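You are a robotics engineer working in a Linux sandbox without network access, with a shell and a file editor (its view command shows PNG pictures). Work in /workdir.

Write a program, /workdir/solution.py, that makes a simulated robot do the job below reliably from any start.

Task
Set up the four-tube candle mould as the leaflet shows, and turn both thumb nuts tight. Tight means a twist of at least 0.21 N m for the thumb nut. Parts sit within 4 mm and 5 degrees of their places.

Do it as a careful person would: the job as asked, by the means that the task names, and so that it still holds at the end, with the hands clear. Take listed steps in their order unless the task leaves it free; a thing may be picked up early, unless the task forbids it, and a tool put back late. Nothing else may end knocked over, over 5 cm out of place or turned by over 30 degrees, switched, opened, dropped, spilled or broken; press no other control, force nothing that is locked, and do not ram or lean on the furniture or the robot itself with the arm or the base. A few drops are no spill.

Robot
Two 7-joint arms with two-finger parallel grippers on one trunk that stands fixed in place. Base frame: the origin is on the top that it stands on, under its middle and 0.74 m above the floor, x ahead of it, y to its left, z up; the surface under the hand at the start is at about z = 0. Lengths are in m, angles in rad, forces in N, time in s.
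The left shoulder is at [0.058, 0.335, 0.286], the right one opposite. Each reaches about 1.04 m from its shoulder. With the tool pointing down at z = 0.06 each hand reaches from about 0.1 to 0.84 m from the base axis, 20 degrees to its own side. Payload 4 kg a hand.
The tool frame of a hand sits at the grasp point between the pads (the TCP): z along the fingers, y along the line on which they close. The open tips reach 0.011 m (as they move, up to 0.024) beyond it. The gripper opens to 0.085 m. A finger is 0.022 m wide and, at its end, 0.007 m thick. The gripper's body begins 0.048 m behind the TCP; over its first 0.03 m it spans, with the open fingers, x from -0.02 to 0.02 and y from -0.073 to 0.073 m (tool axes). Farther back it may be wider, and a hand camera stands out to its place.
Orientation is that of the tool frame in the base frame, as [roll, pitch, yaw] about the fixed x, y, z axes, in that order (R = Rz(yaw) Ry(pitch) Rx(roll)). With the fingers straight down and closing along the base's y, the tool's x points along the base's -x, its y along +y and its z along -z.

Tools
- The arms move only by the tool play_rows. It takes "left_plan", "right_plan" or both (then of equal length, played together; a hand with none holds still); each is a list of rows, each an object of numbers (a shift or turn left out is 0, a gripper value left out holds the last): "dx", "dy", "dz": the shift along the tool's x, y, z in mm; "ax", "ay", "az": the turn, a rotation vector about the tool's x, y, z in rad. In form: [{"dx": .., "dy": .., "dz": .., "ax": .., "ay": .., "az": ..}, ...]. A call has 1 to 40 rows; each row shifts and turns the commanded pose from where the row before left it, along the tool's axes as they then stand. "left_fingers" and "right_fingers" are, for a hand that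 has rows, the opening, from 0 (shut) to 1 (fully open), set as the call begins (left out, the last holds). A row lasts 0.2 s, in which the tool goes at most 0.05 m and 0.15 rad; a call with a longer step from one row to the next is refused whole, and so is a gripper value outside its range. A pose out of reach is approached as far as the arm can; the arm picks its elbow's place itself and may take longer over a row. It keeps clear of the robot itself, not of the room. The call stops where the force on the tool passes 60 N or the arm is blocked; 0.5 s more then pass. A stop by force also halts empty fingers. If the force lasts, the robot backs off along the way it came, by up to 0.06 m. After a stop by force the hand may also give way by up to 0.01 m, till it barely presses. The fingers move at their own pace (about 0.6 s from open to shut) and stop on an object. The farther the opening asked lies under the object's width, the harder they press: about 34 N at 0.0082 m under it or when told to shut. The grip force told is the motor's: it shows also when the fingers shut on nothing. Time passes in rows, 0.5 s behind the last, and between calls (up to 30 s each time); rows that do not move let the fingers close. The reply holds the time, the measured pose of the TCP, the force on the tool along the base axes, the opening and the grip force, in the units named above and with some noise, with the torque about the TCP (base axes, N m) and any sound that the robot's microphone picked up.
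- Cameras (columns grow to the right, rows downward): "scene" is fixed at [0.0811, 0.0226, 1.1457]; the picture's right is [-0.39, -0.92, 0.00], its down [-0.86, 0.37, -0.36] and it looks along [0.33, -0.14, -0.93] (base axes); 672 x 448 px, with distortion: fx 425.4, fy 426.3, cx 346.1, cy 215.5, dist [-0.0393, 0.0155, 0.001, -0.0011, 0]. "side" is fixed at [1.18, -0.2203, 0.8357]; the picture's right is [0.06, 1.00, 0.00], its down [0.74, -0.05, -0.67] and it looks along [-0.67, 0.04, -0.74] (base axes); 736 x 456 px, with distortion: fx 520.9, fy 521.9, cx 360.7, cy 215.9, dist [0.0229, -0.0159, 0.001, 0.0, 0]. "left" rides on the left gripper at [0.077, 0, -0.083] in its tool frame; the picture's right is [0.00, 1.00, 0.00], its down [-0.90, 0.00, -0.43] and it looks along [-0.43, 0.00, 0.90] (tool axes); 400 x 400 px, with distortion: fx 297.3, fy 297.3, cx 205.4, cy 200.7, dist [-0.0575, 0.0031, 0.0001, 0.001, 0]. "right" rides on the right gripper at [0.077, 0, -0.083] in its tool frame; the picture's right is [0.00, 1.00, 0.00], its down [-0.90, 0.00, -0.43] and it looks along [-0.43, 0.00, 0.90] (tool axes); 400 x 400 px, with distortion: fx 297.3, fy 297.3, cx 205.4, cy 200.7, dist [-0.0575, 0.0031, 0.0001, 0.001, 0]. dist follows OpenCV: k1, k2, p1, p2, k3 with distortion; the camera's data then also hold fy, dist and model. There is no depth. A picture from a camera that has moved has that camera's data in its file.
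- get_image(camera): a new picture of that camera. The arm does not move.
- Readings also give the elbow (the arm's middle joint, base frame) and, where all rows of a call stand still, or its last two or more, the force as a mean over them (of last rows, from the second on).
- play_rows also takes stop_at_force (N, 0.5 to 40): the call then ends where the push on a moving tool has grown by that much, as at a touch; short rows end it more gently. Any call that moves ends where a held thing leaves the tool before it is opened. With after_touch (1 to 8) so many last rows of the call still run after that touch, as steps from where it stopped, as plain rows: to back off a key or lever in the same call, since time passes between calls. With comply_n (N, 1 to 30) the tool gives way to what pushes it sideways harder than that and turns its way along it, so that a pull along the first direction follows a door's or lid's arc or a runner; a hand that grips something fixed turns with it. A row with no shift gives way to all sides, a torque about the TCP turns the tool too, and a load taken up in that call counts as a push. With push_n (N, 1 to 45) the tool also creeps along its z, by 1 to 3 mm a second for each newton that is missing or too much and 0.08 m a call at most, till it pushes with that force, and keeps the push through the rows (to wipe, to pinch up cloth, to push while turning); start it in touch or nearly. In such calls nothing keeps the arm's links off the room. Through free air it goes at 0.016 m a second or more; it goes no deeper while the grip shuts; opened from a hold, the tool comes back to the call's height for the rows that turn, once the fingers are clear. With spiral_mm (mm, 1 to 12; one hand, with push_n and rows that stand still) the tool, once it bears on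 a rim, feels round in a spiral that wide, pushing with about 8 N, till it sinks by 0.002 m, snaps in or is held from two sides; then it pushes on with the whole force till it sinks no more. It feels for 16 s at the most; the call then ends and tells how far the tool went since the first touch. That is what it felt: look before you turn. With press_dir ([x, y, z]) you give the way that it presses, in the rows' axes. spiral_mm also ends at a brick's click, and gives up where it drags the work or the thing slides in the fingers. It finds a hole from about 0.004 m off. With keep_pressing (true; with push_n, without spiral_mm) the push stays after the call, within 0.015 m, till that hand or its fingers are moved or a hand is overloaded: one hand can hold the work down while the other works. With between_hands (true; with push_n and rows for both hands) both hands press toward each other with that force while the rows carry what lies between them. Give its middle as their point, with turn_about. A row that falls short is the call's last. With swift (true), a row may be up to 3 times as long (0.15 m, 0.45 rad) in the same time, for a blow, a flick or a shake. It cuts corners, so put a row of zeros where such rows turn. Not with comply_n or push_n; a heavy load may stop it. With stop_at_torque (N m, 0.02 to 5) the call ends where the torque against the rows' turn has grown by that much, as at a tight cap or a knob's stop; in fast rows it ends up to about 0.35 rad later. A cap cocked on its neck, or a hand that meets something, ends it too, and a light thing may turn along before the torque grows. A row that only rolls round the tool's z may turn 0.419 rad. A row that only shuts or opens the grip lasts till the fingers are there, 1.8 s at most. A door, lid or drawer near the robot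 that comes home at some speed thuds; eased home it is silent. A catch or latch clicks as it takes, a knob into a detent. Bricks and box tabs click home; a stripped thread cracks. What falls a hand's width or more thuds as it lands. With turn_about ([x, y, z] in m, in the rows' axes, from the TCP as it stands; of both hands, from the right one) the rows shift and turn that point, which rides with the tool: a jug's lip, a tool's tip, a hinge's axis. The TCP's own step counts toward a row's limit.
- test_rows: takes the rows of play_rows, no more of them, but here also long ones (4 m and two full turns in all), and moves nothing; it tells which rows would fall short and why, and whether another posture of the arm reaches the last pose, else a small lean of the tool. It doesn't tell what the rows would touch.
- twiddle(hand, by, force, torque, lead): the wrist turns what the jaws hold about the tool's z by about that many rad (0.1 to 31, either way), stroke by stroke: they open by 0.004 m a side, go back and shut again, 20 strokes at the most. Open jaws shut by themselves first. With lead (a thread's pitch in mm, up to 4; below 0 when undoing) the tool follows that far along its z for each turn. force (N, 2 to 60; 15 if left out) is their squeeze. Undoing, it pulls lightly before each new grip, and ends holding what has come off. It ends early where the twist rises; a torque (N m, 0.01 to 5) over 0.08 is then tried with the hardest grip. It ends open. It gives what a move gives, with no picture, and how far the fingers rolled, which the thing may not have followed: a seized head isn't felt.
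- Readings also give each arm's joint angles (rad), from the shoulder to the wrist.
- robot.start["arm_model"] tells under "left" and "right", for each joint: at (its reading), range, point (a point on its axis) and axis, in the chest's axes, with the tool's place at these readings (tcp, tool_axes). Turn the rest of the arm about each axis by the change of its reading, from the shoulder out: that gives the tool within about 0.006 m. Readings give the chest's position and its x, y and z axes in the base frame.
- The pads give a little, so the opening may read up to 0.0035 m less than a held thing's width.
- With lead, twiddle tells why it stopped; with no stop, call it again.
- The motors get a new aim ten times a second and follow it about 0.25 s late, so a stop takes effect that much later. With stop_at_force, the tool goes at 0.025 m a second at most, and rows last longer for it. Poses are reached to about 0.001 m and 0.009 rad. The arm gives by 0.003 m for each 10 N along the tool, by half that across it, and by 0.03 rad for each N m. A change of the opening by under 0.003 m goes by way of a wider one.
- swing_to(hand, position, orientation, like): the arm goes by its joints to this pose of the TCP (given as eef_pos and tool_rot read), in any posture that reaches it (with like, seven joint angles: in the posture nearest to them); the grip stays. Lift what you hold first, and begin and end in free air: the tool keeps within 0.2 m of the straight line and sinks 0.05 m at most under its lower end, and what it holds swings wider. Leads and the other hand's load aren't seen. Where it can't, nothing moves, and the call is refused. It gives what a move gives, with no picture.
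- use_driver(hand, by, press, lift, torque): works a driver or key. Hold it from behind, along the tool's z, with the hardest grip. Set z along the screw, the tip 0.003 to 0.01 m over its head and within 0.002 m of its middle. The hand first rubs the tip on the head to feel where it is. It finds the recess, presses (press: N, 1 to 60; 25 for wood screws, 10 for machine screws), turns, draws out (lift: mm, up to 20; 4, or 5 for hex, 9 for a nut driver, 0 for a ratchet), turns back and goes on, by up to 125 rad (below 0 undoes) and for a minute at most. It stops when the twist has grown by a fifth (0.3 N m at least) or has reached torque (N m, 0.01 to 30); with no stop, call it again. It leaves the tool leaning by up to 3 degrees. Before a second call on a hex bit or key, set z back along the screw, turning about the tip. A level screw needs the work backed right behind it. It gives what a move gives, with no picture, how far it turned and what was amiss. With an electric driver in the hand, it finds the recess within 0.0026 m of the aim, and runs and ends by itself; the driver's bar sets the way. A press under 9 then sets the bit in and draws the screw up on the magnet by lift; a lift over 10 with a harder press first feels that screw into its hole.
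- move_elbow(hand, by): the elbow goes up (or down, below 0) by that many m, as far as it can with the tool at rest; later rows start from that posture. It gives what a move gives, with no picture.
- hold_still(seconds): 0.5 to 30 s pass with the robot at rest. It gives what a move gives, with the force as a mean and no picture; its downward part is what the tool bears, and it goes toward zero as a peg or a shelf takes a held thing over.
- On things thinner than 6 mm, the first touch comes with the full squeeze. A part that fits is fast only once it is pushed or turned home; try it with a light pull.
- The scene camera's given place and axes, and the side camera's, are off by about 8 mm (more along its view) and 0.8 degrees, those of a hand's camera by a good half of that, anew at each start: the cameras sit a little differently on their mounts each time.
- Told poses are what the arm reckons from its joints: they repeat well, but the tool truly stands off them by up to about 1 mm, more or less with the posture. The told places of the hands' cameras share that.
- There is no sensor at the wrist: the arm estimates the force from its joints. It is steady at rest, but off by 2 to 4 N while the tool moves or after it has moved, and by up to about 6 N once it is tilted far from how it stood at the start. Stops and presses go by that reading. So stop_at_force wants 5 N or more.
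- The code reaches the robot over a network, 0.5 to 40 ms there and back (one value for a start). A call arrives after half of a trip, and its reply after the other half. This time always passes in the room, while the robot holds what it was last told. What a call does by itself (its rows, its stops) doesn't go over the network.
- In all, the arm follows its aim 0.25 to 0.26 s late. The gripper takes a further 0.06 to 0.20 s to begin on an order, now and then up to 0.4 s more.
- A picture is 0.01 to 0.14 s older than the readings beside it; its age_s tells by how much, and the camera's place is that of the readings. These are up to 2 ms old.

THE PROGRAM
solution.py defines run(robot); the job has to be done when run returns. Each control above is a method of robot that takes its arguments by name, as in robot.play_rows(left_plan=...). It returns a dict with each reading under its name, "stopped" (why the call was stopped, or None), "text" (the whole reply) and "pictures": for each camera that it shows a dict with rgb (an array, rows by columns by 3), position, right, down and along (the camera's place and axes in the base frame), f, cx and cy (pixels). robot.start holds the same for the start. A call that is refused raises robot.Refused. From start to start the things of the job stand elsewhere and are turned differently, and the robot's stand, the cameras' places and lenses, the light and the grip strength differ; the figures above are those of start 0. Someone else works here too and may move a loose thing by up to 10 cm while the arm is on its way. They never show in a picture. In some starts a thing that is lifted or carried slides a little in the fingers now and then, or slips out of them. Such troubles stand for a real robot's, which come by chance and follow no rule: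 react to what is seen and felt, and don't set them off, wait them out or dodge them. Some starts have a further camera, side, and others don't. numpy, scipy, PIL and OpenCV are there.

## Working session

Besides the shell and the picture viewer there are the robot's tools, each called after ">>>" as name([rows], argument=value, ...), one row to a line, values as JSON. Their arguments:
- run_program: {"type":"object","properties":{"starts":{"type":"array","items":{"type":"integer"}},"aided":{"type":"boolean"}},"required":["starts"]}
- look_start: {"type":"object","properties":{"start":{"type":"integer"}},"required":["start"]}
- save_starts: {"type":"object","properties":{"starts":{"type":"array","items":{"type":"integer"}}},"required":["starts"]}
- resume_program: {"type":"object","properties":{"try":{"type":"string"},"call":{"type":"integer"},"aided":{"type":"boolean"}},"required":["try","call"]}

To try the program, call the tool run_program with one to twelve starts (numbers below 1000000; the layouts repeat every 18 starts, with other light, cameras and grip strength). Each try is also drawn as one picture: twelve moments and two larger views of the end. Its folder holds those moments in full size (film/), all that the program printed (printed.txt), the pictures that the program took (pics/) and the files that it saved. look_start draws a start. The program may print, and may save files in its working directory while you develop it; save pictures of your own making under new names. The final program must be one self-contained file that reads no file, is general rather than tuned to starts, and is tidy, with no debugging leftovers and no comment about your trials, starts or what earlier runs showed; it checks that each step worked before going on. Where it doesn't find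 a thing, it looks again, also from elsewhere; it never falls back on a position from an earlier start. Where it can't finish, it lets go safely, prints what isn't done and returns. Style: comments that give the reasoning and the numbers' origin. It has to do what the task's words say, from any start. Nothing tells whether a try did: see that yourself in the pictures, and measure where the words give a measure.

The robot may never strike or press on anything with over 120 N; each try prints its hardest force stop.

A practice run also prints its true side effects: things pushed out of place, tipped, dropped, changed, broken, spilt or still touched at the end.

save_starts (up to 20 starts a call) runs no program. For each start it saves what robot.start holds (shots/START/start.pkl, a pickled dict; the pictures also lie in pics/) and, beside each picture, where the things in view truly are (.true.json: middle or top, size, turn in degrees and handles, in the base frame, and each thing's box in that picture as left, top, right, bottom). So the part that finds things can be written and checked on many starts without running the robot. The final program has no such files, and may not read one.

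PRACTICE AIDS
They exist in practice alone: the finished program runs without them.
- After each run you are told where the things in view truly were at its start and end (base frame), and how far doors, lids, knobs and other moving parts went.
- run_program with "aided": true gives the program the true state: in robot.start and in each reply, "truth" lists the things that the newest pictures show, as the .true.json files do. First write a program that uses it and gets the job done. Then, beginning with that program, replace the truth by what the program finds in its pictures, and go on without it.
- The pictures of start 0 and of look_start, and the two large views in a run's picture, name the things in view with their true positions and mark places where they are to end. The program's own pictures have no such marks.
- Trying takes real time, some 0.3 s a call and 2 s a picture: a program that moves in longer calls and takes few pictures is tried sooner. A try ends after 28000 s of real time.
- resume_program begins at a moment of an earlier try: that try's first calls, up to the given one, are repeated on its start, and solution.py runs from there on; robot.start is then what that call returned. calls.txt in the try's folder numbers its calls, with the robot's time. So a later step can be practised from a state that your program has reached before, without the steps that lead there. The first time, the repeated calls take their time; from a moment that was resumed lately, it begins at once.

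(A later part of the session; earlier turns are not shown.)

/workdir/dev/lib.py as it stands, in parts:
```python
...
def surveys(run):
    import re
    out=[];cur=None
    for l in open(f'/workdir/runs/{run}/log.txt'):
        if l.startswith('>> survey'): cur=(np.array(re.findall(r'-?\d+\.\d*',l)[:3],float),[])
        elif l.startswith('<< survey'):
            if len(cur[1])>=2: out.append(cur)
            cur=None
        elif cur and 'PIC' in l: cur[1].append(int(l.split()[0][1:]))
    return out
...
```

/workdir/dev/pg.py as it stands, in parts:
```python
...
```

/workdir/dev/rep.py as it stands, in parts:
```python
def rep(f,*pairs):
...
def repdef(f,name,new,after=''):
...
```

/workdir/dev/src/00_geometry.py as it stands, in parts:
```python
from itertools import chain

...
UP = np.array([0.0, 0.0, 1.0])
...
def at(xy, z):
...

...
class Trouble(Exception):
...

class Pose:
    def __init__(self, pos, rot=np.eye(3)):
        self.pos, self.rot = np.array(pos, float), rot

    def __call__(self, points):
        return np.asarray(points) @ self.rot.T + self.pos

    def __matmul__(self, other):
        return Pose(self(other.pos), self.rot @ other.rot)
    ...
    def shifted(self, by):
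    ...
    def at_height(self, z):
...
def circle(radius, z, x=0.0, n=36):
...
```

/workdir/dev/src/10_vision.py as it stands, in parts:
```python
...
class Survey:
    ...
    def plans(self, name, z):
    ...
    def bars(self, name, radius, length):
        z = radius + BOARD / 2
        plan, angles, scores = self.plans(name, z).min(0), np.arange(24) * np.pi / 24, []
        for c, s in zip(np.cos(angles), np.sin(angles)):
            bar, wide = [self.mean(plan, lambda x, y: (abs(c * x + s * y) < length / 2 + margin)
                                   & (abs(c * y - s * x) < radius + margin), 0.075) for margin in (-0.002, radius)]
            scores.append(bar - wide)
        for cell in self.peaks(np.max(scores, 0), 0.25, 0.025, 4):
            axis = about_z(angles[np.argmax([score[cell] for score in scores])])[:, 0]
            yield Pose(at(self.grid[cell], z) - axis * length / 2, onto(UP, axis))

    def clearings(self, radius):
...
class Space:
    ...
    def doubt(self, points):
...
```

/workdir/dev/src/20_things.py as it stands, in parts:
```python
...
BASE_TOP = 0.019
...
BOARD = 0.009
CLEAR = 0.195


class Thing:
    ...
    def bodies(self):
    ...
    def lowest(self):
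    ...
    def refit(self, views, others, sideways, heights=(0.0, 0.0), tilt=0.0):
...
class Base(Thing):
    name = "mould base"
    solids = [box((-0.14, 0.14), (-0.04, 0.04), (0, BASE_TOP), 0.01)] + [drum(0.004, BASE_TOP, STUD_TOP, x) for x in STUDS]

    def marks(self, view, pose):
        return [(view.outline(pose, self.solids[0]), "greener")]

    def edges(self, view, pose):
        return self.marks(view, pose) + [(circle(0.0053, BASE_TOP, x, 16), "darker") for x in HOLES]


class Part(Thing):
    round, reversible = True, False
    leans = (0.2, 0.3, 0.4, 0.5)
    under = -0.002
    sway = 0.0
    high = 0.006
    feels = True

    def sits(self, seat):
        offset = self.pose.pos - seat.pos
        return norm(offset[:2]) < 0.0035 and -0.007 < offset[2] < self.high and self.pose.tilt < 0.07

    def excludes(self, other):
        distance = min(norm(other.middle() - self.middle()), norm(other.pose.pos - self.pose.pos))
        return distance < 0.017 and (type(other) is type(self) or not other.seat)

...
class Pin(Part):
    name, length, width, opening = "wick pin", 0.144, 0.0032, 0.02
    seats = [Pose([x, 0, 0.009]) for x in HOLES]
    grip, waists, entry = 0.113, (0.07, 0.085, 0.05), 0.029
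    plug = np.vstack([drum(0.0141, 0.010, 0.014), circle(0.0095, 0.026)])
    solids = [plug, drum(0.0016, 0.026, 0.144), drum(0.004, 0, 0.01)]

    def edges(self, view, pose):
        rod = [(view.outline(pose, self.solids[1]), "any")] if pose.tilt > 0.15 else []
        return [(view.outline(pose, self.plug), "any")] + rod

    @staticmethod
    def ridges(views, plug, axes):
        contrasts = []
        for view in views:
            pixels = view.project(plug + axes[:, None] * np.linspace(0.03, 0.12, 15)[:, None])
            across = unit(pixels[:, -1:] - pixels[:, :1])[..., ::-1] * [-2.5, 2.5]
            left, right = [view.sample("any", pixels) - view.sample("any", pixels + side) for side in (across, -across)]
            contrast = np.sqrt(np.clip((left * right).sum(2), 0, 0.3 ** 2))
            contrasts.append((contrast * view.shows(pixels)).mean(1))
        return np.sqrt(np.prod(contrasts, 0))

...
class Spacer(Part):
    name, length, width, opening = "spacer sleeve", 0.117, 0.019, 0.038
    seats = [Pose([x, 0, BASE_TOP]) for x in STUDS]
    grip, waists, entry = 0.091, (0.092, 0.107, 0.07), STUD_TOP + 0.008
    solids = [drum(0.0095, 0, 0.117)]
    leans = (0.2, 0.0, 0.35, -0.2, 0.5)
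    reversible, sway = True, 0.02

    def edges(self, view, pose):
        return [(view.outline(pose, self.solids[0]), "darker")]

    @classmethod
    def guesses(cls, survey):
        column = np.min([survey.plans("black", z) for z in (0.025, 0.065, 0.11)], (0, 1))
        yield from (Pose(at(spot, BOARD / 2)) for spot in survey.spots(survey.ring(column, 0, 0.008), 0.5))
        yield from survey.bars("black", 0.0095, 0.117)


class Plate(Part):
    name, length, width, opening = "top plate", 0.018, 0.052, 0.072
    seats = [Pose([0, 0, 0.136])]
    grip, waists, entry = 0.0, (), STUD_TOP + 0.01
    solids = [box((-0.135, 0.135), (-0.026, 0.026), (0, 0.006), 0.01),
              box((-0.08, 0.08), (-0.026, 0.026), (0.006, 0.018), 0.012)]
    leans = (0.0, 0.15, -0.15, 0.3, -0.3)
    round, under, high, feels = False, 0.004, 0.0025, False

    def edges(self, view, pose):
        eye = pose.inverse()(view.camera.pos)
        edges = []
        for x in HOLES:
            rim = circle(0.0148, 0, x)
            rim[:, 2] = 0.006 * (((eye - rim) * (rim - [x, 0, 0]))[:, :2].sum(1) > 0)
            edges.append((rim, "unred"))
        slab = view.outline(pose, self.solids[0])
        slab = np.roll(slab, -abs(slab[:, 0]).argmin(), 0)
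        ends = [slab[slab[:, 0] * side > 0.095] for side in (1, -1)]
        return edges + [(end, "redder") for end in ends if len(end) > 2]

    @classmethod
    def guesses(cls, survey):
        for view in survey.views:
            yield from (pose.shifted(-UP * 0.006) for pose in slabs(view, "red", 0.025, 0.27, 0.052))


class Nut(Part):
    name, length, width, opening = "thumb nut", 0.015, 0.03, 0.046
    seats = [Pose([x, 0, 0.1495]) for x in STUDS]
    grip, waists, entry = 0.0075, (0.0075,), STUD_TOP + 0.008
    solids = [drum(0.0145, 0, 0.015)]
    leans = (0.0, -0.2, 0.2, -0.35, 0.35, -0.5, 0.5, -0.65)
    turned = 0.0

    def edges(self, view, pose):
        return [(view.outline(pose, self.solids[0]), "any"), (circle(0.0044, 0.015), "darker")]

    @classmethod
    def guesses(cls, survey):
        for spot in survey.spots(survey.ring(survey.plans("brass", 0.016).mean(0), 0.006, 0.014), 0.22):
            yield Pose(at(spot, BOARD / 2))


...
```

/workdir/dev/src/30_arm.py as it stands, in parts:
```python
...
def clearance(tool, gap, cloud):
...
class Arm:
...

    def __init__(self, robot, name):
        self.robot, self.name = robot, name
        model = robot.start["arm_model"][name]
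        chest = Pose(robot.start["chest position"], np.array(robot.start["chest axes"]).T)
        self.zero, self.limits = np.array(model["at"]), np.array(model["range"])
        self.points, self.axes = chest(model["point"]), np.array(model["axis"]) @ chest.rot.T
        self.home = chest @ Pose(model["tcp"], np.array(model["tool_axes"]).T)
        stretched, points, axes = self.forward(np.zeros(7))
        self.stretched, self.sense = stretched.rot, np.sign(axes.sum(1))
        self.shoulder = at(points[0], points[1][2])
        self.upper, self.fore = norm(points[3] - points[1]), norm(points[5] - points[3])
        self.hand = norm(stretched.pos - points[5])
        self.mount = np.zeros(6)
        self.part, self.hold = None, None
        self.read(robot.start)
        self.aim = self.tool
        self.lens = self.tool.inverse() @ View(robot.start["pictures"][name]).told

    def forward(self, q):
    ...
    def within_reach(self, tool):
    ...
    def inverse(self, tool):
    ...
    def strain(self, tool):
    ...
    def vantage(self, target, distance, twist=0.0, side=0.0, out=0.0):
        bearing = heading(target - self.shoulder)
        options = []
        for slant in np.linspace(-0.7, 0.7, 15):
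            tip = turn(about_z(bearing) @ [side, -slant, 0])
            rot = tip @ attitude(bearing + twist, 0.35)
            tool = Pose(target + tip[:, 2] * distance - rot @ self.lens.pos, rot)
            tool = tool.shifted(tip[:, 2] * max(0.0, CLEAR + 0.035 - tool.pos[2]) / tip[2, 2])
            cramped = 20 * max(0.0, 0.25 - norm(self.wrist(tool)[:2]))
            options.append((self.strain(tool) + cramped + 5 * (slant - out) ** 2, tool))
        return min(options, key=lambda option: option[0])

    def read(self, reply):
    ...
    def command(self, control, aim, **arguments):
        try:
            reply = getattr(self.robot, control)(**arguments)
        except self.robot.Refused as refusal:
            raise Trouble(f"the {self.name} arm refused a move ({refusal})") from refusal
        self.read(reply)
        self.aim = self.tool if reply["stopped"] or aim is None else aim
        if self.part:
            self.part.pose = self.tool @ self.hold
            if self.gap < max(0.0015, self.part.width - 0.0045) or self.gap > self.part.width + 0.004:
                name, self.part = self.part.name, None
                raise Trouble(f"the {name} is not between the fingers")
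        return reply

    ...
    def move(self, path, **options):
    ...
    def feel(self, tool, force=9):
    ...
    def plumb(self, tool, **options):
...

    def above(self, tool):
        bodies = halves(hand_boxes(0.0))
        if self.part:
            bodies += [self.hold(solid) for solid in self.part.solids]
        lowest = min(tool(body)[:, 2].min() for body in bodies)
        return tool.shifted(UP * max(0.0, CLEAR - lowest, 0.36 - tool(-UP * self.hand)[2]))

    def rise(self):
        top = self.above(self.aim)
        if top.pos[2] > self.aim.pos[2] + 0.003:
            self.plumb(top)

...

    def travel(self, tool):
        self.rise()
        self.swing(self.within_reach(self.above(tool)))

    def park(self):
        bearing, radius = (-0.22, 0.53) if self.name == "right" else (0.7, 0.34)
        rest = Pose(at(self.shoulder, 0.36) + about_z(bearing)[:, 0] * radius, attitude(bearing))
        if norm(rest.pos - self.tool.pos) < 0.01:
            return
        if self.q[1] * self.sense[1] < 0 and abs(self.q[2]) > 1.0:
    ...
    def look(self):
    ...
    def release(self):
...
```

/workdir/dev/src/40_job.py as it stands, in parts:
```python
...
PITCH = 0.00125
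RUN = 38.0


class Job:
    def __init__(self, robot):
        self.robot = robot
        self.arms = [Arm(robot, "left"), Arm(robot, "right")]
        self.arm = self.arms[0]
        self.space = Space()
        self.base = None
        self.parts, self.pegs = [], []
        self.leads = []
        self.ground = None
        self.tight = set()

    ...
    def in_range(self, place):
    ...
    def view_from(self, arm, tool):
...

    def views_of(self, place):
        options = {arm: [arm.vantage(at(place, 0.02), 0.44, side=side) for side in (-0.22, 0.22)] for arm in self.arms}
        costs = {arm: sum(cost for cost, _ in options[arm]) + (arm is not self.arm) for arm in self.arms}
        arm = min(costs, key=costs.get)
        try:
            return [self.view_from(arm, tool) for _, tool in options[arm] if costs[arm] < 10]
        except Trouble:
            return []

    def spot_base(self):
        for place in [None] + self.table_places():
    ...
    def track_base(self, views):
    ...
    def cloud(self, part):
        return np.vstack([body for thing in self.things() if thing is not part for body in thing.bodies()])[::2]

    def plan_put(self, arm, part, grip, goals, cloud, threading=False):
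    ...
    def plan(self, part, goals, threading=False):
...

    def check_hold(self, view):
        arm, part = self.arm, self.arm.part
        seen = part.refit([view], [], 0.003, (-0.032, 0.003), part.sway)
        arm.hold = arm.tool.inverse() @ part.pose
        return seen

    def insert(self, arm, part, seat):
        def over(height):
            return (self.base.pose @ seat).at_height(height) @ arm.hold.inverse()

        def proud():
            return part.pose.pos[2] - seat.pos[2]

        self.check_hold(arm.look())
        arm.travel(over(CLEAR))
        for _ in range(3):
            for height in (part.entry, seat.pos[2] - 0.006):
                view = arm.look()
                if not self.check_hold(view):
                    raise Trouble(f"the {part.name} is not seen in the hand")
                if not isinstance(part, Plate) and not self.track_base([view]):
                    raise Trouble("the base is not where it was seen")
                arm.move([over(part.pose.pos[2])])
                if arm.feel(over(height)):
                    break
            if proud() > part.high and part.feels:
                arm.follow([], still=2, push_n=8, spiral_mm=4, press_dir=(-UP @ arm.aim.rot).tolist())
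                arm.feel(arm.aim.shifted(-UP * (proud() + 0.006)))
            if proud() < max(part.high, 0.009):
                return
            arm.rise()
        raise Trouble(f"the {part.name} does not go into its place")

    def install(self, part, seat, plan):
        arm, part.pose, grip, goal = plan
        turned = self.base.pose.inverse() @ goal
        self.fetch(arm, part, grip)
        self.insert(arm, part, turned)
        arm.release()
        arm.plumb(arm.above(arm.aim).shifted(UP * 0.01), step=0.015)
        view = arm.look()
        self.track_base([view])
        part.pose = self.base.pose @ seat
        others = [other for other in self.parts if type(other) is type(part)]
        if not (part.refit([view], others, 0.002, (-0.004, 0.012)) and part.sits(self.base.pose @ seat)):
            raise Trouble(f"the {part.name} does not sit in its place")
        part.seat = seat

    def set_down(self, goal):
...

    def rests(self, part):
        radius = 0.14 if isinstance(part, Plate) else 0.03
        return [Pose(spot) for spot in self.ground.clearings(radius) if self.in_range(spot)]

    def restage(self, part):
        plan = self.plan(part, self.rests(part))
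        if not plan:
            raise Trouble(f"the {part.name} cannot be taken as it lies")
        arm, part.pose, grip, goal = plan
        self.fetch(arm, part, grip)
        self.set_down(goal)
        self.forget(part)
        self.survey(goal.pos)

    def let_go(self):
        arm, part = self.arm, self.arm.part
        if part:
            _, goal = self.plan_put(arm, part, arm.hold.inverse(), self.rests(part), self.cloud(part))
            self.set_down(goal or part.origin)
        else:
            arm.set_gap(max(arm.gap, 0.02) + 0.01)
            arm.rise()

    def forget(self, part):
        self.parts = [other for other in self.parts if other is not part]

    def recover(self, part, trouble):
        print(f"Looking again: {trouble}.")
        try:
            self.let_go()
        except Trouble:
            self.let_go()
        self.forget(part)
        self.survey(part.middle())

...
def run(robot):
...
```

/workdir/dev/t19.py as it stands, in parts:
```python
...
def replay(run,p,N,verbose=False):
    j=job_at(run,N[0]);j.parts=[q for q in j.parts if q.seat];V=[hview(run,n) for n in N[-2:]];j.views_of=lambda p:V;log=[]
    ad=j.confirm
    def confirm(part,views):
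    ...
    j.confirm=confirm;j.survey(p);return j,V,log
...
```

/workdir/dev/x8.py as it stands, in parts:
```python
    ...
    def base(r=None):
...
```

```bash
cd /workdir/dev && cat > sg <<'EOF'
#!/bin/bash
# sg RUN from to : compact log between call numbers
awk -v a=$2 -v b=$3 '/^#/{n=substr($1,2)+0} n>=a&&n<=b' /workdir/runs/$1/log.txt | grep -v PIC | sed -e "s/  */ /g; s/ M \[[^]]*\]//; s/ F \[[^]]*\]//; s/stopped in row [0-9]* ([a-z]* hand)/STOP/; s/: the force on the tool changed.*//; s/; the commanded.*//; s/play_ //; s/[a-z]*_fingers/f/; s/stop_at_force/sf/; s/'//g; s/\[ /[/g; s/ \]/]/g; s/ r \[[^]]*\]//; s/ q \[.*\]//" | cut -c1-${4:-130}
EOF
chmod +x sg; grep -n TROUBLE ../runs/016_start214/log.txt | head -3;  ./sg 016_start214 72 112
```

```text
126:!! TROUBLE insert the base is not where it was seen
127:!! TROUBLE install the base is not where it was seen
231:!! TROUBLE insert the wick pin is not between the fingers
#72 [153] r {f: 0.0, n: 3} p [704.4 -54.7 126.4] g 3.2 19.3
#73 [153] r {n: 1} p [704.4 -54.7 126.4] g 3.2 19.5
#74 [155] r {n: 5} p [704.3 -55. 151.] g 3.2 19.6
#75 [157] r {n: 8} p [704. -55.6 322.] g 3.2 18.9
>> insert right wick pin 
 FIT check_hold wick pin q 0.79 at [710.5 -52.9 201.5] d [2. 1.3 7.2] tilt 0.0 err [1.5 0.1 5.5] ttilt 0.0
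#77 [163] swing r {} p [458.2 -4.8 315.9] g 3.2 19.4
 FIT check_hold wick pin q 0.88 at [461.7 -7.7 187.6] d [-1.9 1.5 -7.8] tilt 0.1 err [-0.2 0.3 -2.4] ttilt 0.0
 FIT track_base mould base q 0.90 at [518.6 -25. 0.] d [0.2 -0.2 0.] tilt 0.0 err [0.6 0. 0.] ttilt 0.0 dyaw -0.24
#79 [163] r {n: 1} p [459.8 -6.6 316.2] g 3.2 19.7
#80 [170] r {sf: 9, n: 32} p [458.4 -5.1 157.7] g 3.2 18.5
 FIT check_hold wick pin q 0.91 at [462.1 -8.1 30.6] d [0.2 -0.1 1.2] tilt 0.1 err [-0.8 -0. -0.4] ttilt 0.0
 FIT track_base mould base q 0.80 at [518.3 -25. -0.] d [-0.3 -0.1 -0.] tilt 0.0 err [0.3 -0. -0.] ttilt 0.0 dyaw -0.21
#82 [171] r {n: 1} p [458.4 -5.2 158.4] g 3.2 19.2
#83 [173] r {sf: 9, n: 6} p [458.4 -5.5 135.1] g 3.2 19.0
#84 [175] r {f: 0.202, n: 3} p [458.3 -5.5 135.1] g 16.8 0.0
#85 [177] r {n: 9} p [458. -5.5 232.3] g 16.8 0.0
 FIT track_base mould base q 0.71 at [518.4 -25.4 -0.] d [0.1 -0.4 -0.] tilt 0.0 err [0.4 -0.4 -0.] ttilt 0.0 dyaw -0.34
 FIT install wick pin q 0.92 at [463. -9.6 9.8] d [-0.5 0.7 0.8] tilt 0.0 err [-0. 0.4 0.8] ttilt 0.0
<< install cpu 0.3 
>> plan wick pin 
<< plan cpu 0.1 (right, pick tilt 0.20 yaw -0.00 put tilt 0.20 yaw -0.27)
>> install wick pin 
>> fetch right wick pin 
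#87 [183] swing r {} p [729.5 -199.5 221.3] g 16.8 0.0
#88 [184] r {f: 0.235, n: 3} p [729.5 -199.5 221.3] g 20.0 0.0
 FIT fetch wick pin q 0.83 at [732.3 -199.2 11.6] d [0. 0.7 0.] tilt 0.0 err [0.3 -0.2 0.6] ttilt 0.0
#90 [185] r {n: 3} p [729.7 -198.9 192.4] g 20.0 0.0
 FIT fetch wick pin q 0.85 at [732.6 -199.3 11.6] d [0.3 -0. 0.] tilt 0.0 err [0.6 -0.3 0.6] ttilt 0.0
#92 [186] r {n: 2} p [729.6 -198.7 192.6] g 20.0 0.0
#93 [189] r {sf: 9, n: 11} p [729.7 -198.6 138.5] g 20.0 0.1
#94 [190] r {f: 0.0, n: 3} p [729.6 -198.6 138.6] g 3.2 18.8
#95 [191] r {n: 1} p [729.6 -198.6 138.6] g 3.2 19.6
#96 [192] r {n: 5} p [729.6 -198.8 163.7] g 3.2 19.3
#97 [194] r {n: 7} p [729. -199.1 322.1] g 3.2 19.1
>> insert right wick pin 
 FIT check_hold wick pin q 0.89 at [732.5 -199.4 198.] d [0.5 0.4 2.9] tilt 0.0 err [0.5 -0.4 3.] ttilt 0.0
#99 [198] swing r {} p [496.3 -18.6 319.3] g 0.0 19.4 heard: thud
!! TROUBLE insert the wick pin is not between the fingers
!! TROUBLE install the wick pin is not between the fingers
>> recover 
>> let_go
#100 [199] r {f: 0.353, n: 3} p [496.4 -18.7 319.4] g 30.1 0.0
>> survey [0.496 -0.019 0.319]
#101 [202] swing r {} p [418.2 16.2 347.9] g 30.1 0.0
#102 [204] r {f: 1.0, n: 3} p [418.3 16.1 347.9] g 85.1 0.1
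#104 [207] swing r {} p [503.2 -104.2 347.2] g 85.1 0.1
 FIT track_base mould base q 0.80 at [517.6 -24.6 0.] d [-0.8 0.8 0.] tilt 0.0 err [-0.4 0.4 0.] ttilt 0.0 dyaw -0.27
 FIT confirm wick pin q 0.12 at [572.6 -39.6 9.] d [0. 0. 0.] tilt 0.0 err [-30.4 -40.6 62.] ttilt 104.0
 FIT confirm wick pin q 0.28 at [536. -29.6 9.] d [0. 0. 0.] tilt 0.0 err [73. -19.6 0.] ttilt 0.0
 FIT confirm wick pin q 0.09 at [499.3 -19.6 9.] d [0. 0. 0.] tilt 0.0 err [36.3 -9.6 0.] ttilt 0.0
 FIT confirm wick pin q 0.74 at [462.7 197.3 3.4] d [0.1 0.8 5.1] tilt 0.0 err [-0.3 207.3 -5.6] ttilt 0.0
 FIT confirm wick pin q 0.85 at [462.6 -9.1 14.5] d [0.5 0. 8.7] tilt 0.0 err [-0.4 0.9 5.5] ttilt 0.0
 FIT confirm wick pin q 0.62 at [536.7 -22.3 38.9] d [-0.5 -0.6 -1.2] tilt 103.6 err [-0.4 0.2 3.] ttilt 104.0
 FIT confirm wick pin q 0.14 at [270.2 -260.5 19.2] d [0. 0. 0.] tilt 73.3 err [-166.8 -186.7 -41.1] ttilt 0.0
 FIT confirm wick pin q 0.73 at [462.7 197.2 3.7] d [-0.5 8.1 4.] tilt 0.0 err [-0.3 207.2 -5.3] ttilt 0.0
 FIT confirm tube q 0.30 at [292.4 -75.7 4.5] d [0. 0. 0.] tilt 0.0 err [-410.6 286.3 -4.5] ttilt 0.0
 FIT confirm tube q 0.04 at [325.4 -138.7 4.5] d [0. 0. 0.] tilt 0.0 err [-377.6 223.3 -4.5] ttilt 0.0
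 FIT confirm tube q 0.10 at [337.4 -156.7 4.5] d [0. 0. 0.] tilt 0.0 err [-365.6 205.3 -4.5] ttilt 0.0
 FIT confirm tube q 0.35 at [278.9 -57.7 4.5] d [0. 0. 0.] tilt 0.0 err [-424.1 304.3 -4.5] ttilt 0.0
 FIT confirm tube q 0.82 at [335.1 -214.7 -6.] d [-5.3 -4. -10.5] tilt 0.0 err [-367.9 147.3 -15.] ttilt 0.0
 FIT confirm tube q 0.35 at [317.9 -223.7 18.] d [0. 0. 0.] tilt 90.0 err [-415.1 190.3 -51.] ttilt 0.0
 FIT confirm tube q 0.36 at [743.9 -0.2 18.] d [0. 0. 0.] tilt 90.0 err [-134.1 279.8 -51.] ttilt 0.0
 FIT confirm tube q 0.00 at [409.4 -289.7 18.] d [0. 0. 0.] tilt 90.0 err [-323.6 124.3 -51.] ttilt 0.0
 FIT confirm spacer sleeve q 0.36 at [335.2 -213.4 14.] d [0. 0. 0.] tilt 90.0 err [130.9 -376.7 -54.] ttilt 0.0
 FIT confirm spacer sleeve q 0.34 at [321.7 -190.9 14.] d [0. 0. 0.] tilt 90.0 err [117.4 -354.2 -54.] ttilt 0.0
 FIT confirm thumb nut q 0.78 at [462.7 195.6 4.5] d [-0.7 -0.2 0.] tilt 0.0 err [-0.3 -1.4 4.] ttilt 0.0
 FIT confirm thumb nut q 0.20 at [461.9 -9.7 4.5] d [0. 0. 0.] tilt 0.0 err [-1.1 -206.7 4.] ttilt 0.0
 FIT confirm thumb nut q 0.15 at [554.9 -17.2 4.5] d [0. 0. 0.] tilt 0.0 err [91.9 -214.2 4.] ttilt 0.0
 FIT confirm thumb nut q 0.00 at [448.4 210.8 4.5] d [0. 0. 0.] tilt 0.0 err [-14.6 13.8 4.] ttilt 0.0
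 FIT confirm thumb nut q 0.16 at [461.9 174.8 4.5] d [0. 0. 0.] tilt 0.0 err [-1.1 -22.2 4.] ttilt 0.0
 FIT confirm thumb nut q 0.11 at [443.9 186.8 4.5] d [0. 0. 0.] tilt 0.0 err [-19.1 -10.2 4.] ttilt 0.0
 FIT confirm thumb nut q 0.07 at [472.4 215.3 4.5] d [0. 0. 0.] tilt 0.0 err [9.4 18.3 4.] ttilt 0.0
<< survey cpu 1.1 
 spacer sleeve [229. 261. 9.] tilt 0 q 0.95 err [0.6 0.7 -0.6] ttilt 0.0
 spacer sleeve [176. 214. 9.] tilt 0 q 0.94 err [0.7 0.5 -0.9] ttilt 0.0
 top plate [313. 202. 22.] tilt 0 q 0.94 err [0.4 -0.5 0.9] ttilt 0.0 dyaw 0.09
 thumb nut [191. 332. 9.] tilt 0 q 0.83 err [0.8 0.6 -0.2] ttilt 0.0
 tube [702. -362. 9.] tilt 0 q 0.93 err [-0.8 -0.1 0.4] ttilt 0.0
 tube [751. -317. 9.] tilt 0 q 0.90 err [-0. -0.5 0.2] ttilt 0.0
 wick pin [634. -288. 13.] tilt 0 q 0.91 err [-0.7 -0. 2.3] ttilt 0.0
 tube [850. -230. 7.] tilt 0 q 0.97 err [1.5 -2. -1.7] ttilt 0.0
 wick pin [781. -155. 12.] tilt 0 q 0.90 err [0.4 -0.9 1.1] ttilt 0.0
 thumb nut [463. 196. 5.] tilt 0 q 0.78 err [-0.3 -1.4 4.] ttilt 0.0
 wick pin [537. -22. 39.] tilt 104 q 0.62 err [-0.4 0.2 3.] ttilt 104.0
>> restage wick pin
>> plan wick pin 
<< plan cpu 0.1 (left, pick tilt 0.39 yaw 0.34 put tilt 1.56 yaw -0.04)
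>> fetch left wick pin 
#106 [210] swing r {} p [577.3 -446.1 359.8] g 85.1 0.0
#107 [214] swing l {} p [615.9 10.2 222.3] g 85.1 0.1
#108 [216] l {f: 0.235, n: 3} p [616. 11.1 222.1] g 20.3 0.2
 FIT fetch wick pin q 0.79 at [538.9 -22.4 38.9] d [2.2 -0.1 -0.] tilt 103.6 err [1.8 0. 3.] ttilt 104.0
#110 [217] l {n: 6} p [618.6 10.5 92.8] g 20.3 0.1
 FIT fetch wick pin q 0.78 at [543. -21. 38.9] d [4.2 1.5 -0.] tilt 103.6 err [6. 1.4 3.] ttilt 104.0
#112 [218] l {n: 2} p [622.2 12.2 92.1] g 20.3 0.0
```

```bash
cd /workdir/dev && sed -i 's/| grep -v PIC |/| grep -v -e PIC -e "FIT confirm" -e "^      .*tilt 0 q" |/' sg; ./sg 016_start214 113 140 | grep -v -e swing -e 'f: 1.0'; python3 pg.py 016_start214 4 0.95 103 105 109 111
```

```text
#113 [221] l {sf: 9, n: 12} p [622.7 12.6 35.8] g 20.3 0.0
#114 [223] l {f: 0.0, n: 3} p [622.8 12.7 35.3] g 3.2 19.8
#115 [224] l {n: 1} p [622.8 12.7 35.3] g 3.2 19.2
#116 [225] l {n: 5} p [622.9 12.3 58.2] g 0.0 19.3 STOP: the held thing left the tool
!! TROUBLE fetch the wick pin is not between the fingers
!! TROUBLE restage the wick pin is not between the fingers
>> recover 
>> let_go
#117 [227] l {f: 0.353, n: 3} p [622.9 12.3 58.2] g 30.1 0.1
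#118 [229] l {n: 8} p [622.7 12.7 221.4] g 30.1 0.0
>> survey [0.623 0.013 0.221]
 FIT track_base mould base q 0.77 at [518. -25.2 0.] d [0.4 -0.6 0.] tilt 0.0 err [0. -0.2 0.] ttilt 0.0 dyaw -0.36
<< survey cpu 1.1 
 wick pin [538. -26. 38.] tilt 105 q 0.68 err [-0.7 -0.7 -0.3] ttilt 104.0
>> restage wick pin
>> plan wick pin 
<< plan cpu 0.1 (left, pick tilt 0.39 yaw 0.36 put tilt 1.59 yaw 1.71)
>> fetch left wick pin 
#125 [242] l {f: 0.235, n: 3} p [616.9 8.4 222.3] g 20.3 0.0
 FIT fetch wick pin q 0.79 at [538.4 -25.6 37.7] d [0.1 0.5 0.] tilt 105.3 err [-0.3 -0.9 -0.3] ttilt 104.0
#127 [244] l {n: 6} p [617.2 8. 90.3] g 20.3 0.0
 FIT fetch wick pin q 0.79 at [542.3 -23.7 37.7] d [3.9 1.9 -0.] tilt 105.3 err [3.6 1. -0.3] ttilt 104.0
#129 [245] l {n: 2} p [620.9 9.4 90.6] g 20.3 0.0
#130 [248] l {sf: 9, n: 13} p [621.9 9.3 37.2] g 20.3 0.0 STOP
#131 [249] l {n: 1} p [621.9 9.5 38.8] g 20.3 0.0
#132 [250] l {f: 0.0, n: 3} p [622. 9.5 38.8] g 0.0 17.9
#133 [251] l {n: 1} p [621.9 9.5 38.8] g 0.0 17.0
!! TROUBLE fetch the wick pin is not between the fingers
!! TROUBLE restage the wick pin is not between the fingers
>> recover 
>> let_go
#134 [253] l {f: 0.353, n: 3} p [621.9 9.5 38.8] g 30.1 0.0
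#135 [255] l {n: 8} p [622.5 8.8 222.8] g 30.1 0.1
>> survey [0.622 0.009 0.223]
 FIT track_base mould base q 0.88 at [517.6 -25.6 0.] d [-0.4 -0.3 0.] tilt 0.0 err [-0.4 -0.6 0.] ttilt 0.0 dyaw -0.39
<< survey cpu 1.1 
 wick pin [535. -18. 34.] tilt 103 q 0.55 err [-1.5 -0.2 -1.6] ttilt 104.0
>> restage wick pin
>> plan wick pin 
<< plan cpu 0.1 None
!! TROUBLE restage the wick pin cannot be taken as it lies
>> recover 
>> let_go
```

View /workdir/dev/a.png

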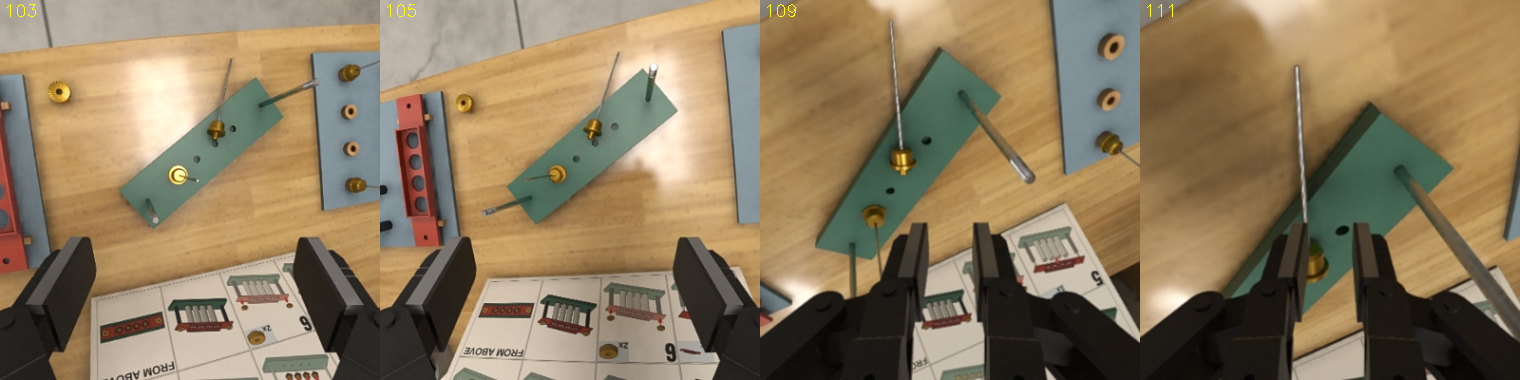

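```bash
cd /workdir/dev && for s in 198 199 201 205 206 208; do echo == $s; ./sg 016_start$s 0 999 | awk '/>> restage/{on=1;print prev} />> survey/{on=0} on{print} /^ wick pin/{prev=$0}' | grep -v -e '>> ' -e '{n: [0-9]*} p [^S]*$' -e 'f: 0.[23]' -e 'TROUBLE restage' -e 'swing.* g [82]' | head -24; done
```

```text
== 198
 wick pin [507. 9. 36.] tilt 102 q 0.50 err [-20.4 -4.8 -4.3] ttilt 96.0
<< plan cpu 0.1 None
#120 [241] r {f: 1.0, n: 3} p [556. -54.3 347.4] g 85.2 0.0
 wick pin [528. 14. 32.] tilt 95 q 0.49 err [-0.3 -1.6 0.1] ttilt 96.0
<< plan cpu 0.1 None
#125 [250] r {f: 1.0, n: 3} p [553.5 -139.9 348.] g 85.2 0.0
 wick pin [549. 43. 38.] tilt 103 q 0.54 err [1.6 -0.6 -3.2] ttilt 98.0
<< plan cpu 0.1 (left, pick tilt 0.90 yaw 0.37 put tilt 0.95 yaw 0.83)
 FIT fetch wick pin q 0.65 at [548.8 46.1 38.2] d [-0.5 3.6 0.] tilt 103.1 err [1.4 1.1 -3.2] ttilt 98.0
 FIT fetch wick pin q 0.68 at [548.1 46. 38.2] d [-0.7 -0.1 0.] tilt 103.1 err [0.6 1.4 -3.2] ttilt 98.0
#171 [342] l {sf: 9, n: 12} p [468.7 37.2 38.7] g 19.6 0.6 STOP
#173 [344] l {f: 0.0, n: 3} p [468.8 40.7 42.6] g 4.4 28.7
#177 [358] swing l {} p [494. -135. 270.9] g 3.2 27.6
 FIT check_hold wick pin q 0.55 at [477.7 -152.9 190.5] d [-0.2 -1.9 -4.1] tilt 0.3 err [-3.7 -3.9 0.5] ttilt 8.0
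#180 [363] l {sf: 7, n: 15} p [493.8 -133.4 80.6] g 3.2 27.5 STOP
 wick pin [469. -161. -1.] tilt 40 q 0.58 err [7.2 8.4 7.6] ttilt 56.0
<< plan cpu 0.2 (right, pick tilt 0.85 yaw -2.24 put tilt 1.55 yaw 1.27)
 FIT fetch wick pin q 0.65 at [469.3 -162.4 -1.3] d [0.1 -1.3 0.] tilt 40.3 err [6.8 7.6 7.6] ttilt 56.0
 FIT fetch wick pin q 0.59 at [467.3 -164.2 -1.3] d [-2.1 -1.8 -0.] tilt 40.3 err [4.7 5.8 7.6] ttilt 56.0
#195 [401] r {sf: 9, n: 17} p [445.7 -190.1 61.7] g 20.4 0.0
#196 [402] r {f: 0.0, n: 3} p [445.8 -190.1 61.9] g 3.2 27.3
#200 swing_to REFUSED it found no way there; nothing moved
!! TROUBLE set_down the right arm refused a move (it found no way there; nothing moved)
#201 swing_to REFUSED it found no way there; nothing moved
== 199
== 201
== 205
== 206
 wick pin [749. -235. 29.] tilt 90 q 0.52 err [101.9 35. 11.9] ttilt 96.0
<< plan cpu 0.0 None
#227 [436] r {f: 1.0, n: 3} p [751.9 -293.1 347.9] g 85.1 0.1
== 208
```

```bash
cd /workdir/dev && ./sg 016_start201 86 108 | grep -v -e '>> ' -e '{n: [0-9]*} p [^S]*$' -e 'f: 0.[23]' -e 'TROUBLE restage' -e 'swing.* g [82]' | head -30;  ./sg 016_start201 160 182 | grep -v -e '{n: [0-9]*} p [^S]*$' -e 'f: 0.[23]' -e 'TROUBLE restage' -e 'swing.* g [82]'; echo; for s in 199 205 206 207 208; do echo == $s; ./sg 016_start$s 0 999 | awk '/>> set_down/{on=1} /<< survey/{on=0} on&&/sf:/{print}' | cut -c1-80 | tr '\n' ';' | sed 's/{sf: 7, n: [0-9]*} p//g; s/ g 3.[0-9] [0-9.]*//g'; done
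```

```text
 FIT track_base mould base q 0.75 at [480.9 -25. -0.] d [-0. -0.2 -0.] tilt 0.0 err [-0.1 -0. -0.] ttilt 0.0 dyaw 0.49
 FIT install wick pin q 0.00 at [518.7 17.7 9.] d [0. 0. 0.] tilt 0.0 err [49.7 60.7 53.] ttilt 96.0
!! TROUBLE install the wick pin does not sit in its place
#88 [172] swing l {} p [518.1 104.5 348.1] g 30.0 0.1
#89 [174] l {f: 1.0, n: 3} p [518.2 104.5 347.8] g 85.0 0.0
 FIT track_base mould base q 0.55 at [480.7 -25. -0.] d [-0.1 0. -0.] tilt 0.0 err [-0.3 0. -0.] ttilt 0.0 dyaw 0.41
<< survey cpu 1.0 
<< plan cpu 0.1 (right, pick tilt 0.20 yaw 0.39 put tilt 0.20 yaw 0.45)
 FIT fetch wick pin q 0.86 at [701.5 -111.7 11.] d [-0.7 -0.2 0.] tilt 0.0 err [-0.5 0.3 0.] ttilt 0.0
 FIT fetch wick pin q 0.85 at [702. -111.8 11.] d [0.4 -0.2 0.] tilt 0.0 err [-0. 0.2 0.] ttilt 0.0
#100 [191] r {sf: 9, n: 11} p [699.4 -112.9 137.8] g 19.5 0.0
#101 [193] r {f: 0.0, n: 3} p [699.4 -112.9 138.1] g 3.1 24.8
 FIT check_hold wick pin q 0.85 at [701. -113. 195.] d [0.6 0.3 1.1] tilt 0.2 err [0.2 0. 1.] ttilt 0.0
#106 [200] swing r {} p [439.7 -69. 321.1] g 3.1 24.7
 FIT check_hold wick pin q 0.82 at [441.4 -67.7 191.8] d [-1.5 -0.6 -3.3] tilt 0.2 err [-1.7 0.2 -2.2] ttilt 0.0
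 FIT track_base mould base q 0.53 at [480.9 -25.2 -0.] d [0.2 -0.2 -0.] tilt 0.0 err [-0.1 -0.2 -0.] ttilt 0.0 dyaw 0.44
 FIT fetch wick pin q 0.99 at [440.6 -69. 21.5] d [-0.2 -0.2 -0.] tilt 0.0 err [-7.4 -8. 3.5] ttilt 11.0
#162 [279] r {sf: 9, n: 11} p [437.7 -71.9 148.4] g 19.5 0.0
#163 [281] r {f: 0.0, n: 3} p [438.1 -71.6 148.6] g 0.0 24.2
!! TROUBLE fetch the wick pin is not between the fingers
!! TROUBLE install the wick pin is not between the fingers
>> recover 
>> let_go
>> survey [0.438 -0.072 0.221]
#167 [287] swing r {} p [387.7 -16.8 350.7] g 30.0 0.0
#168 [289] r {f: 1.0, n: 3} p [387.6 -16.8 350.5] g 85.0 0.2
 FIT track_base mould base q 0.50 at [481.2 -25.3 0.] d [0.2 -0.2 0.] tilt 0.0 err [0.2 -0.3 0.] ttilt 0.0 dyaw 0.44
<< survey cpu 1.2 
 wick pin [650. -243. -6.] tilt 24 q 0.48 err [-3.3 5.1 -23.2] ttilt 0.0
>> plan wick pin 
<< plan cpu 0.1 (right, pick tilt 0.20 yaw 0.85 put tilt 0.20 yaw 0.85)
>> install wick pin 
>> fetch right wick pin 
 FIT fetch wick pin q 0.99 at [440.6 -69.3 19.] d [-0.2 -0.2 0.] tilt 0.0 err [-7.4 -8.3 1.] ttilt 11.0
 FIT fetch wick pin q 0.99 at [440.7 -69.1 19.] d [0.1 0.2 0.] tilt 0.0 err [-7.3 -8.1 1.] ttilt 11.0
#178 [302] r {sf: 9, n: 11} p [438.6 -71.9 146.3] g 20.3 0.0
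#179 [303] r {f: 0.0, n: 3} p [438.6 -71.9 146.3] g 0.0 22.2
!! TROUBLE fetch the wick pin is not between the fingers
!! TROUBLE install the wick pin is not between the fingers
>> recover 
>> let_go
>> survey [0.438 -0.072 0.221]

== 199
#57 [120] r  [519. -364.1 129.5] STOP;#86 [166] r  [718.1 -237.9 137.7] STOP;#137 [242] r  [715.4 -328.9 137.9] STOP;#166 [289] r  [720.9 -375.3 136.1] STOP;#196 [337] r  [770.1 -158. 137.2] STOP;#249 [432] r  [637.2 -79.6 128.8] STOP;#314 [529] r  [517.4 -363.6 129.7] STOP;== 205
#57 [132] r  [628.5 -62.1 126.6] STOP;#82 [175] r  [581.5 -130.7 122.2] STOP;#111 [231] r  [529.2 -69.9 121.9] STOP;#140 [285] r  [611.2 -100.2 120.9] STOP;#169 [338] r  [535.9 -58.6 129.] STOP;#198 [392] r  [585. -124.6 124.2] STOP;#227 [448] r  [625.8 -20.2 126.8] STOP;#256 [502] r  [582. -105.5 119.] STOP;== 206
#132 [275] r  [734.2 -177. 136.] STOP;#161 [324] r  [678.6 -211.7 140.5] STOP;#190 [374] r  [605.3 -287.1 138.7] STOP;#219 [424] r  [784.3 -213.7 141.8] STOP;== 207
#54 [123] r  [647.4 -80.5 127.3] STOP;#80 [168] r  [652. -0.6 121.] STOP;#106 [214] r  [616.5 -71.7 124.3] STOP;#131 [261] r  [695.8 -39.3 125.] STOP;#157 [307] r  [619. -67.4 127.9] STOP;#183 [353] r  [687.2 -37.6 122.4] STOP;#209 [398] r  [504. 16.6 123.5] STOP;#240 [450] l  [656.9 -211. 137.8] STOP;#267 [500] r  [690.6 -34.3 128.6] STOP;#293 [546] r  [616.7 -66.8 121.4] STOP;== 208
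#78 [166] l  [564.4 -93.1 130.];#152 [291] r  [638.4 -181.2 137.8] STOP;#203 [370] r  [557.3 -108.6 127.5] STOP;#232 [416] r  [589.2 -227.8 131.4] STOP;#278 [488] r  [606.1 -44.5 128.3] STOP;
```

```bash
cd /workdir/dev && export OMP_NUM_THREADS=1 && cat > e1.py <<'EOF'
from rep import *
J='src/40_job.py';A='src/30_arm.py';T='src/20_things.py'
repdef(J,'check_hold','''
    def check_hold(self, view):
        arm, part = self.arm, self.arm.part
        seen = part.refit([view], [], 0.003, (-part.slide, part.slide / 10), part.sway)
        arm.hold = arm.tool.inverse() @ part.pose
        return seen

    def take_aim(self):
        view = self.arm.look()
        if not self.check_hold(view):
            raise Trouble(f"the {self.arm.part.name} is not seen in the hand")
        if not isinstance(self.arm.part, Plate) and not self.track_base([view]):
            raise Trouble("the base is not where it was seen")
''')
repdef(J,'insert','''
    def insert(self, arm, part, seat):
        def over(height, aside=0.0):
            return (self.base.pose @ seat.shifted(aside)).at_height(height) @ arm.hold.inverse()

        if isinstance(part, Pin):
            sides = [np.array([0, y, 0]) for y in (-0.007, 0.007)]
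            aside = max(sides, key=lambda side: clearance(over(BASE_TOP, side), part.width, self.cloud(part)))
            arm.travel(over(CLEAR, aside))
            self.track_base([arm.look()])
            arm.move([over(CLEAR, aside)])
            if not arm.feel(over(0.005, aside), 7):
                raise Trouble("the wick pin does not meet the base")
            arm.hold = arm.tool.inverse() @ part.pose.at_height(BASE_TOP)
            arm.move([over(part.entry, aside)])
        else:
            self.check_hold(arm.look())
            arm.travel(over(CLEAR))
            self.take_aim()
            arm.move([over(part.pose.pos[2])])
            if arm.feel(over(part.entry)):
                arm.move([arm.aim.shifted(UP * 0.004)])
        for tries, aside in enumerate(HOPS * part.play):
            if tries % 7 == 0 or tries == 1:
                self.take_aim()
            arm.move([over(part.pose.pos[2], aside)])
            if not arm.feel(over(seat.pos[2] - 0.012, aside)):
                raise Trouble(f"the {part.name} meets nothing at its place")
            if part.pose.pos[2] < seat.pos[2] + part.high:
                return
            arm.move([arm.aim.shifted(UP * 0.004)])
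        raise Trouble(f"the {part.name} does not go into its place")
''')
rep(J,'''RUN = 38.0
''','''RUN = 38.0
HOPS = np.vstack([np.zeros((2, 3)), circle(1, 0, n=6), circle(2, 0, n=10)])
''','part.refit([view], others, 0.002, (-0.004, 0.012))','part.refit([view], others, 0.002, (-part.slide / 8, part.slide / 2))',
'''Arm(robot, "left"), Arm(robot, "right")]
        self.arm = self.arms[0]
        self.space = Space()
''','''Arm(robot, name, self.space) for name in ("left", "right")]
        self.arm = self.arms[0]
''','''        self.robot = robot
''','''        self.robot = robot
        self.space = Space()
''',' for body in thing.bodies()])[::2]',' for body in thing.bodies()])')
repdef(J,'views_of','''
    def views_of(self, place):
        options = {arm: arm.vantages(at(place, 0.02)) for arm in self.arms}
        costs = {arm: sum(cost for cost, _, _ in options[arm]) + 1.5 * (arm is not self.arm) for arm in self.arms}
        arm = min(costs, key=costs.get)
        try:
            return [self.view_from(arm, tool) for _, tool, _ in options[arm] if costs[arm] < 15]
        except Trouble:
            return []
''')
repdef(J,'rests','''
    def rests(self, part):
        for radius in (0.14,) if isinstance(part, Plate) else (0.09, 0.06, 0.035):
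            yield [Pose(spot) for spot in self.ground.clearings(radius) if self.in_range(spot)]
''')
rep(J,'plan = self.plan(part, self.rests(part))','plan = next(filter(None, (self.plan(part, goals) for goals in self.rests(part))), None)')
repdef(J,'let_go','''
    def let_go(self):
        arm, part = self.arm, self.arm.part
        if part:
            options = [self.plan_put(arm, part, arm.hold.inverse(), goals, self.cloud(part)) for goals in self.rests(part)]
            for goal in [goal for cost, goal in options if cost < 10] + [part.origin]:
                with suppress(Trouble):
                    if arm.part:
                        self.set_down(goal)
        with suppress(Trouble):
            if arm.part:
                arm.feel(arm.aim.shifted(-UP * min(part.lowest() + 0.005, 0.19)))
        arm.release()
        arm.rise()
''')
rep(J,'''        try:
            self.let_go()
        except Trouble:
            self.let_go()
''','''        self.let_go()
''')
rep('src/00_geometry.py','from itertools','from contextlib import suppress\nfrom itertools')
rep(T,'''    high = 0.006
    feels = True
''','''    slide = 0.032
    high = 0.006
    play = 0.0013
''','''round, under, high, feels = False, 0.004, 0.0025, False''','''round, under, high, slide = False, 0.004, 0.0025, 0.012''',
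'''    grip, waists, entry = 0.113, (0.07, 0.085, 0.05), 0.029
''','''    grip, waists, entry = 0.113, (0.05, 0.065, 0.08, 0.1), 0.024
    slide, high = 0.0, 0.005
''','''    reversible = True
''','''    reversible, play = True, 0.003
''','''    reversible, sway = True, 0.02''','''    reversible, sway, play = True, 0.02, 0.002''','''    turned = 0.0
''','''    slide, turned = 0.012, 0.0
''','''CLEAR = 0.195
''','''CLEAR = 0.195
TALL = 0.29
''','(0, BASE_TOP), 0.01)]','(0, BASE_TOP), 0.0065)]')
rep(A,'''robot, name):
        self.robot, self.name = robot, name''','''robot, name, space):
        self.robot, self.name, self.space = robot, name, space''',
'''            options.append((self.strain(tool) + cramped + 5 * (slant - out) ** 2, tool))
        return min(options, key=lambda option: option[0])
''','''            options.append((self.strain(tool) + cramped + 5 * (slant - out) ** 2, tool, slant))
        return min(options, key=lambda option: option[0])

    def vantages(self, target):
        first, last = [self.vantage(target, 0.44, side=side) for side in (-0.24, 0.24)]
        others = [self.vantage(target, 0.44, out=first[2] + change) for change in (-0.4, 0.4)]
        return first, min(others, key=lambda option: option[0] - 5 * abs(option[2] - first[2])), last
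''','max(0.0, CLEAR + 0.035 - tool.pos[2])','max(0.0, TALL - tool.pos[2])',
'''    def above(self, tool):''','''    def above(self, tool, level=CLEAR):''','max(0.0, CLEAR - lowest,','max(0.0, level - lowest,',
'''    def rise(self):
        top = self.above(self.aim)''','''    def rise(self, level=CLEAR):
        top = self.above(self.aim, level)''')
repdef(A,'swing','''
    def swing(self, tool, like=None, halvings=2):
        like = self.inverse(tool) if like is None else like
        if like is None:
            raise Trouble(f"a pose is out of the {self.name} arm's reach")
        try:
            stopped = self.command("swing_to", tool, hand=self.name, position=tool.pos.tolist(), like=like.tolist(),
                                   orientation=Rotation.from_matrix(tool.rot).as_euler("xyz").tolist())["stopped"]
        except Refusal:
            if not halvings:
                raise
            half = (self.q + like) / 2
            between = Pose((self.aim.pos + tool.pos) / 2, self.forward(half)[0].rot)
            self.swing(self.within_reach(self.above(between, TALL)), half, halvings - 1)
            return self.swing(tool, like, halvings - 1)
        if stopped:
            raise Trouble(f"the {self.name} arm was stopped ({stopped})")
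''')
repdef(A,'travel','''
    def travel(self, tool):
        lane = np.linspace(at(self.aim.pos, 0), at(tool.pos, 0), 12)[:, None] + circle(0.04, CLEAR, n=8)
        level = TALL if self.space.doubt(lane.reshape(-1, 3)) else CLEAR
        self.rise(level)
        self.swing(self.within_reach(self.above(tool, level)))
        if self.aim.pos[2] > self.above(tool).pos[2] + 0.003:
            self.plumb(self.above(tool))
''')
rep(A,'raise Trouble(f"the {self.name} arm refused','raise Refusal(f"the {self.name} arm refused')
rep('src/00_geometry.py','''class Pose:''','''class Refusal(Trouble):
    pass


class Pose:''')
rep('src/10_vision.py','plan, angles, scores = self.plans(name, z).min(0)','plan, angles, scores = np.median(self.plans(name, z), 0)')
rep(T,'return np.sqrt(np.prod(contrasts, 0))','return np.prod(contrasts, 0) ** (1 / len(views))')
rep('lib.py','if len(cur[1])>=2','if len(cur[1])>=2+(int(run[:3])>16)')
rep('t19.py','for n in N[-2:]','for n in N')
EOF
python3 e1.py; ./build; python3 t19.py 016_start201 | tail -12 | cut -c1-150
```

```text
near miss spacer sleeve lying 4 q [0.38 0.38 0.39 0.42] [0. 0. 0. 0.] [0. 0. 0. 0.]
near miss thumb nut  2 q [0.38 0.38 0.39 0.4 ] [0. 0. 0. 0.] [0. 0. 0. 0.]
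near miss tube  14 q [0.44 0.44 0.79 0.83] [0. 0. 0. 0.] [0. 0. 0. 0.]
near miss tube lying 33 q [0.38 0.44 0.51 0.61] [0. 0. 0. 0.] [0. 0. 0. 0.]
near miss wick pin  1 q [0.41 0.41 0.41 0.41] [0. 0. 0. 0.] [0. 0. 0. 0.]
near miss wick pin lying 5 q [0.41 0.42 0.44 0.47] [0. 0. 0. 0.] [0. 0. 0. 0.]
spacer sleeve  2 q [0.93 0.93 0.93 0.93] [-0.11 -0.46 -0.45  0.  ] [0.06 0.07 0.04 0.  ]
thumb nut  2 q [0.79 0.79 0.83 0.87] [ 0.17 -0.05 -0.72  0.  ] [0.02 0.32 1.25 0.  ]
top plate  2 q [0.91 0.92 0.92 0.93] [-0.53 -0.09  0.7   0.  ] [0.35 0.19 0.33 0.  ]
tube  4 q [0.86 0.86 0.88 0.93] [ 0.03 -0.07  1.02  0.  ] [0.25 0.09 0.23 0.  ]
wick pin  8 q [0.6  0.73 0.87 0.9 ] [-0.29  0.46  2.03  0.  ] [0.34 0.61 1.59 0.  ]
wick pin lying 1 q [0.56 0.56 0.56 0.56] [-1.4   1.39 -1.11  1.45] [0. 0. 0. 0.]
```

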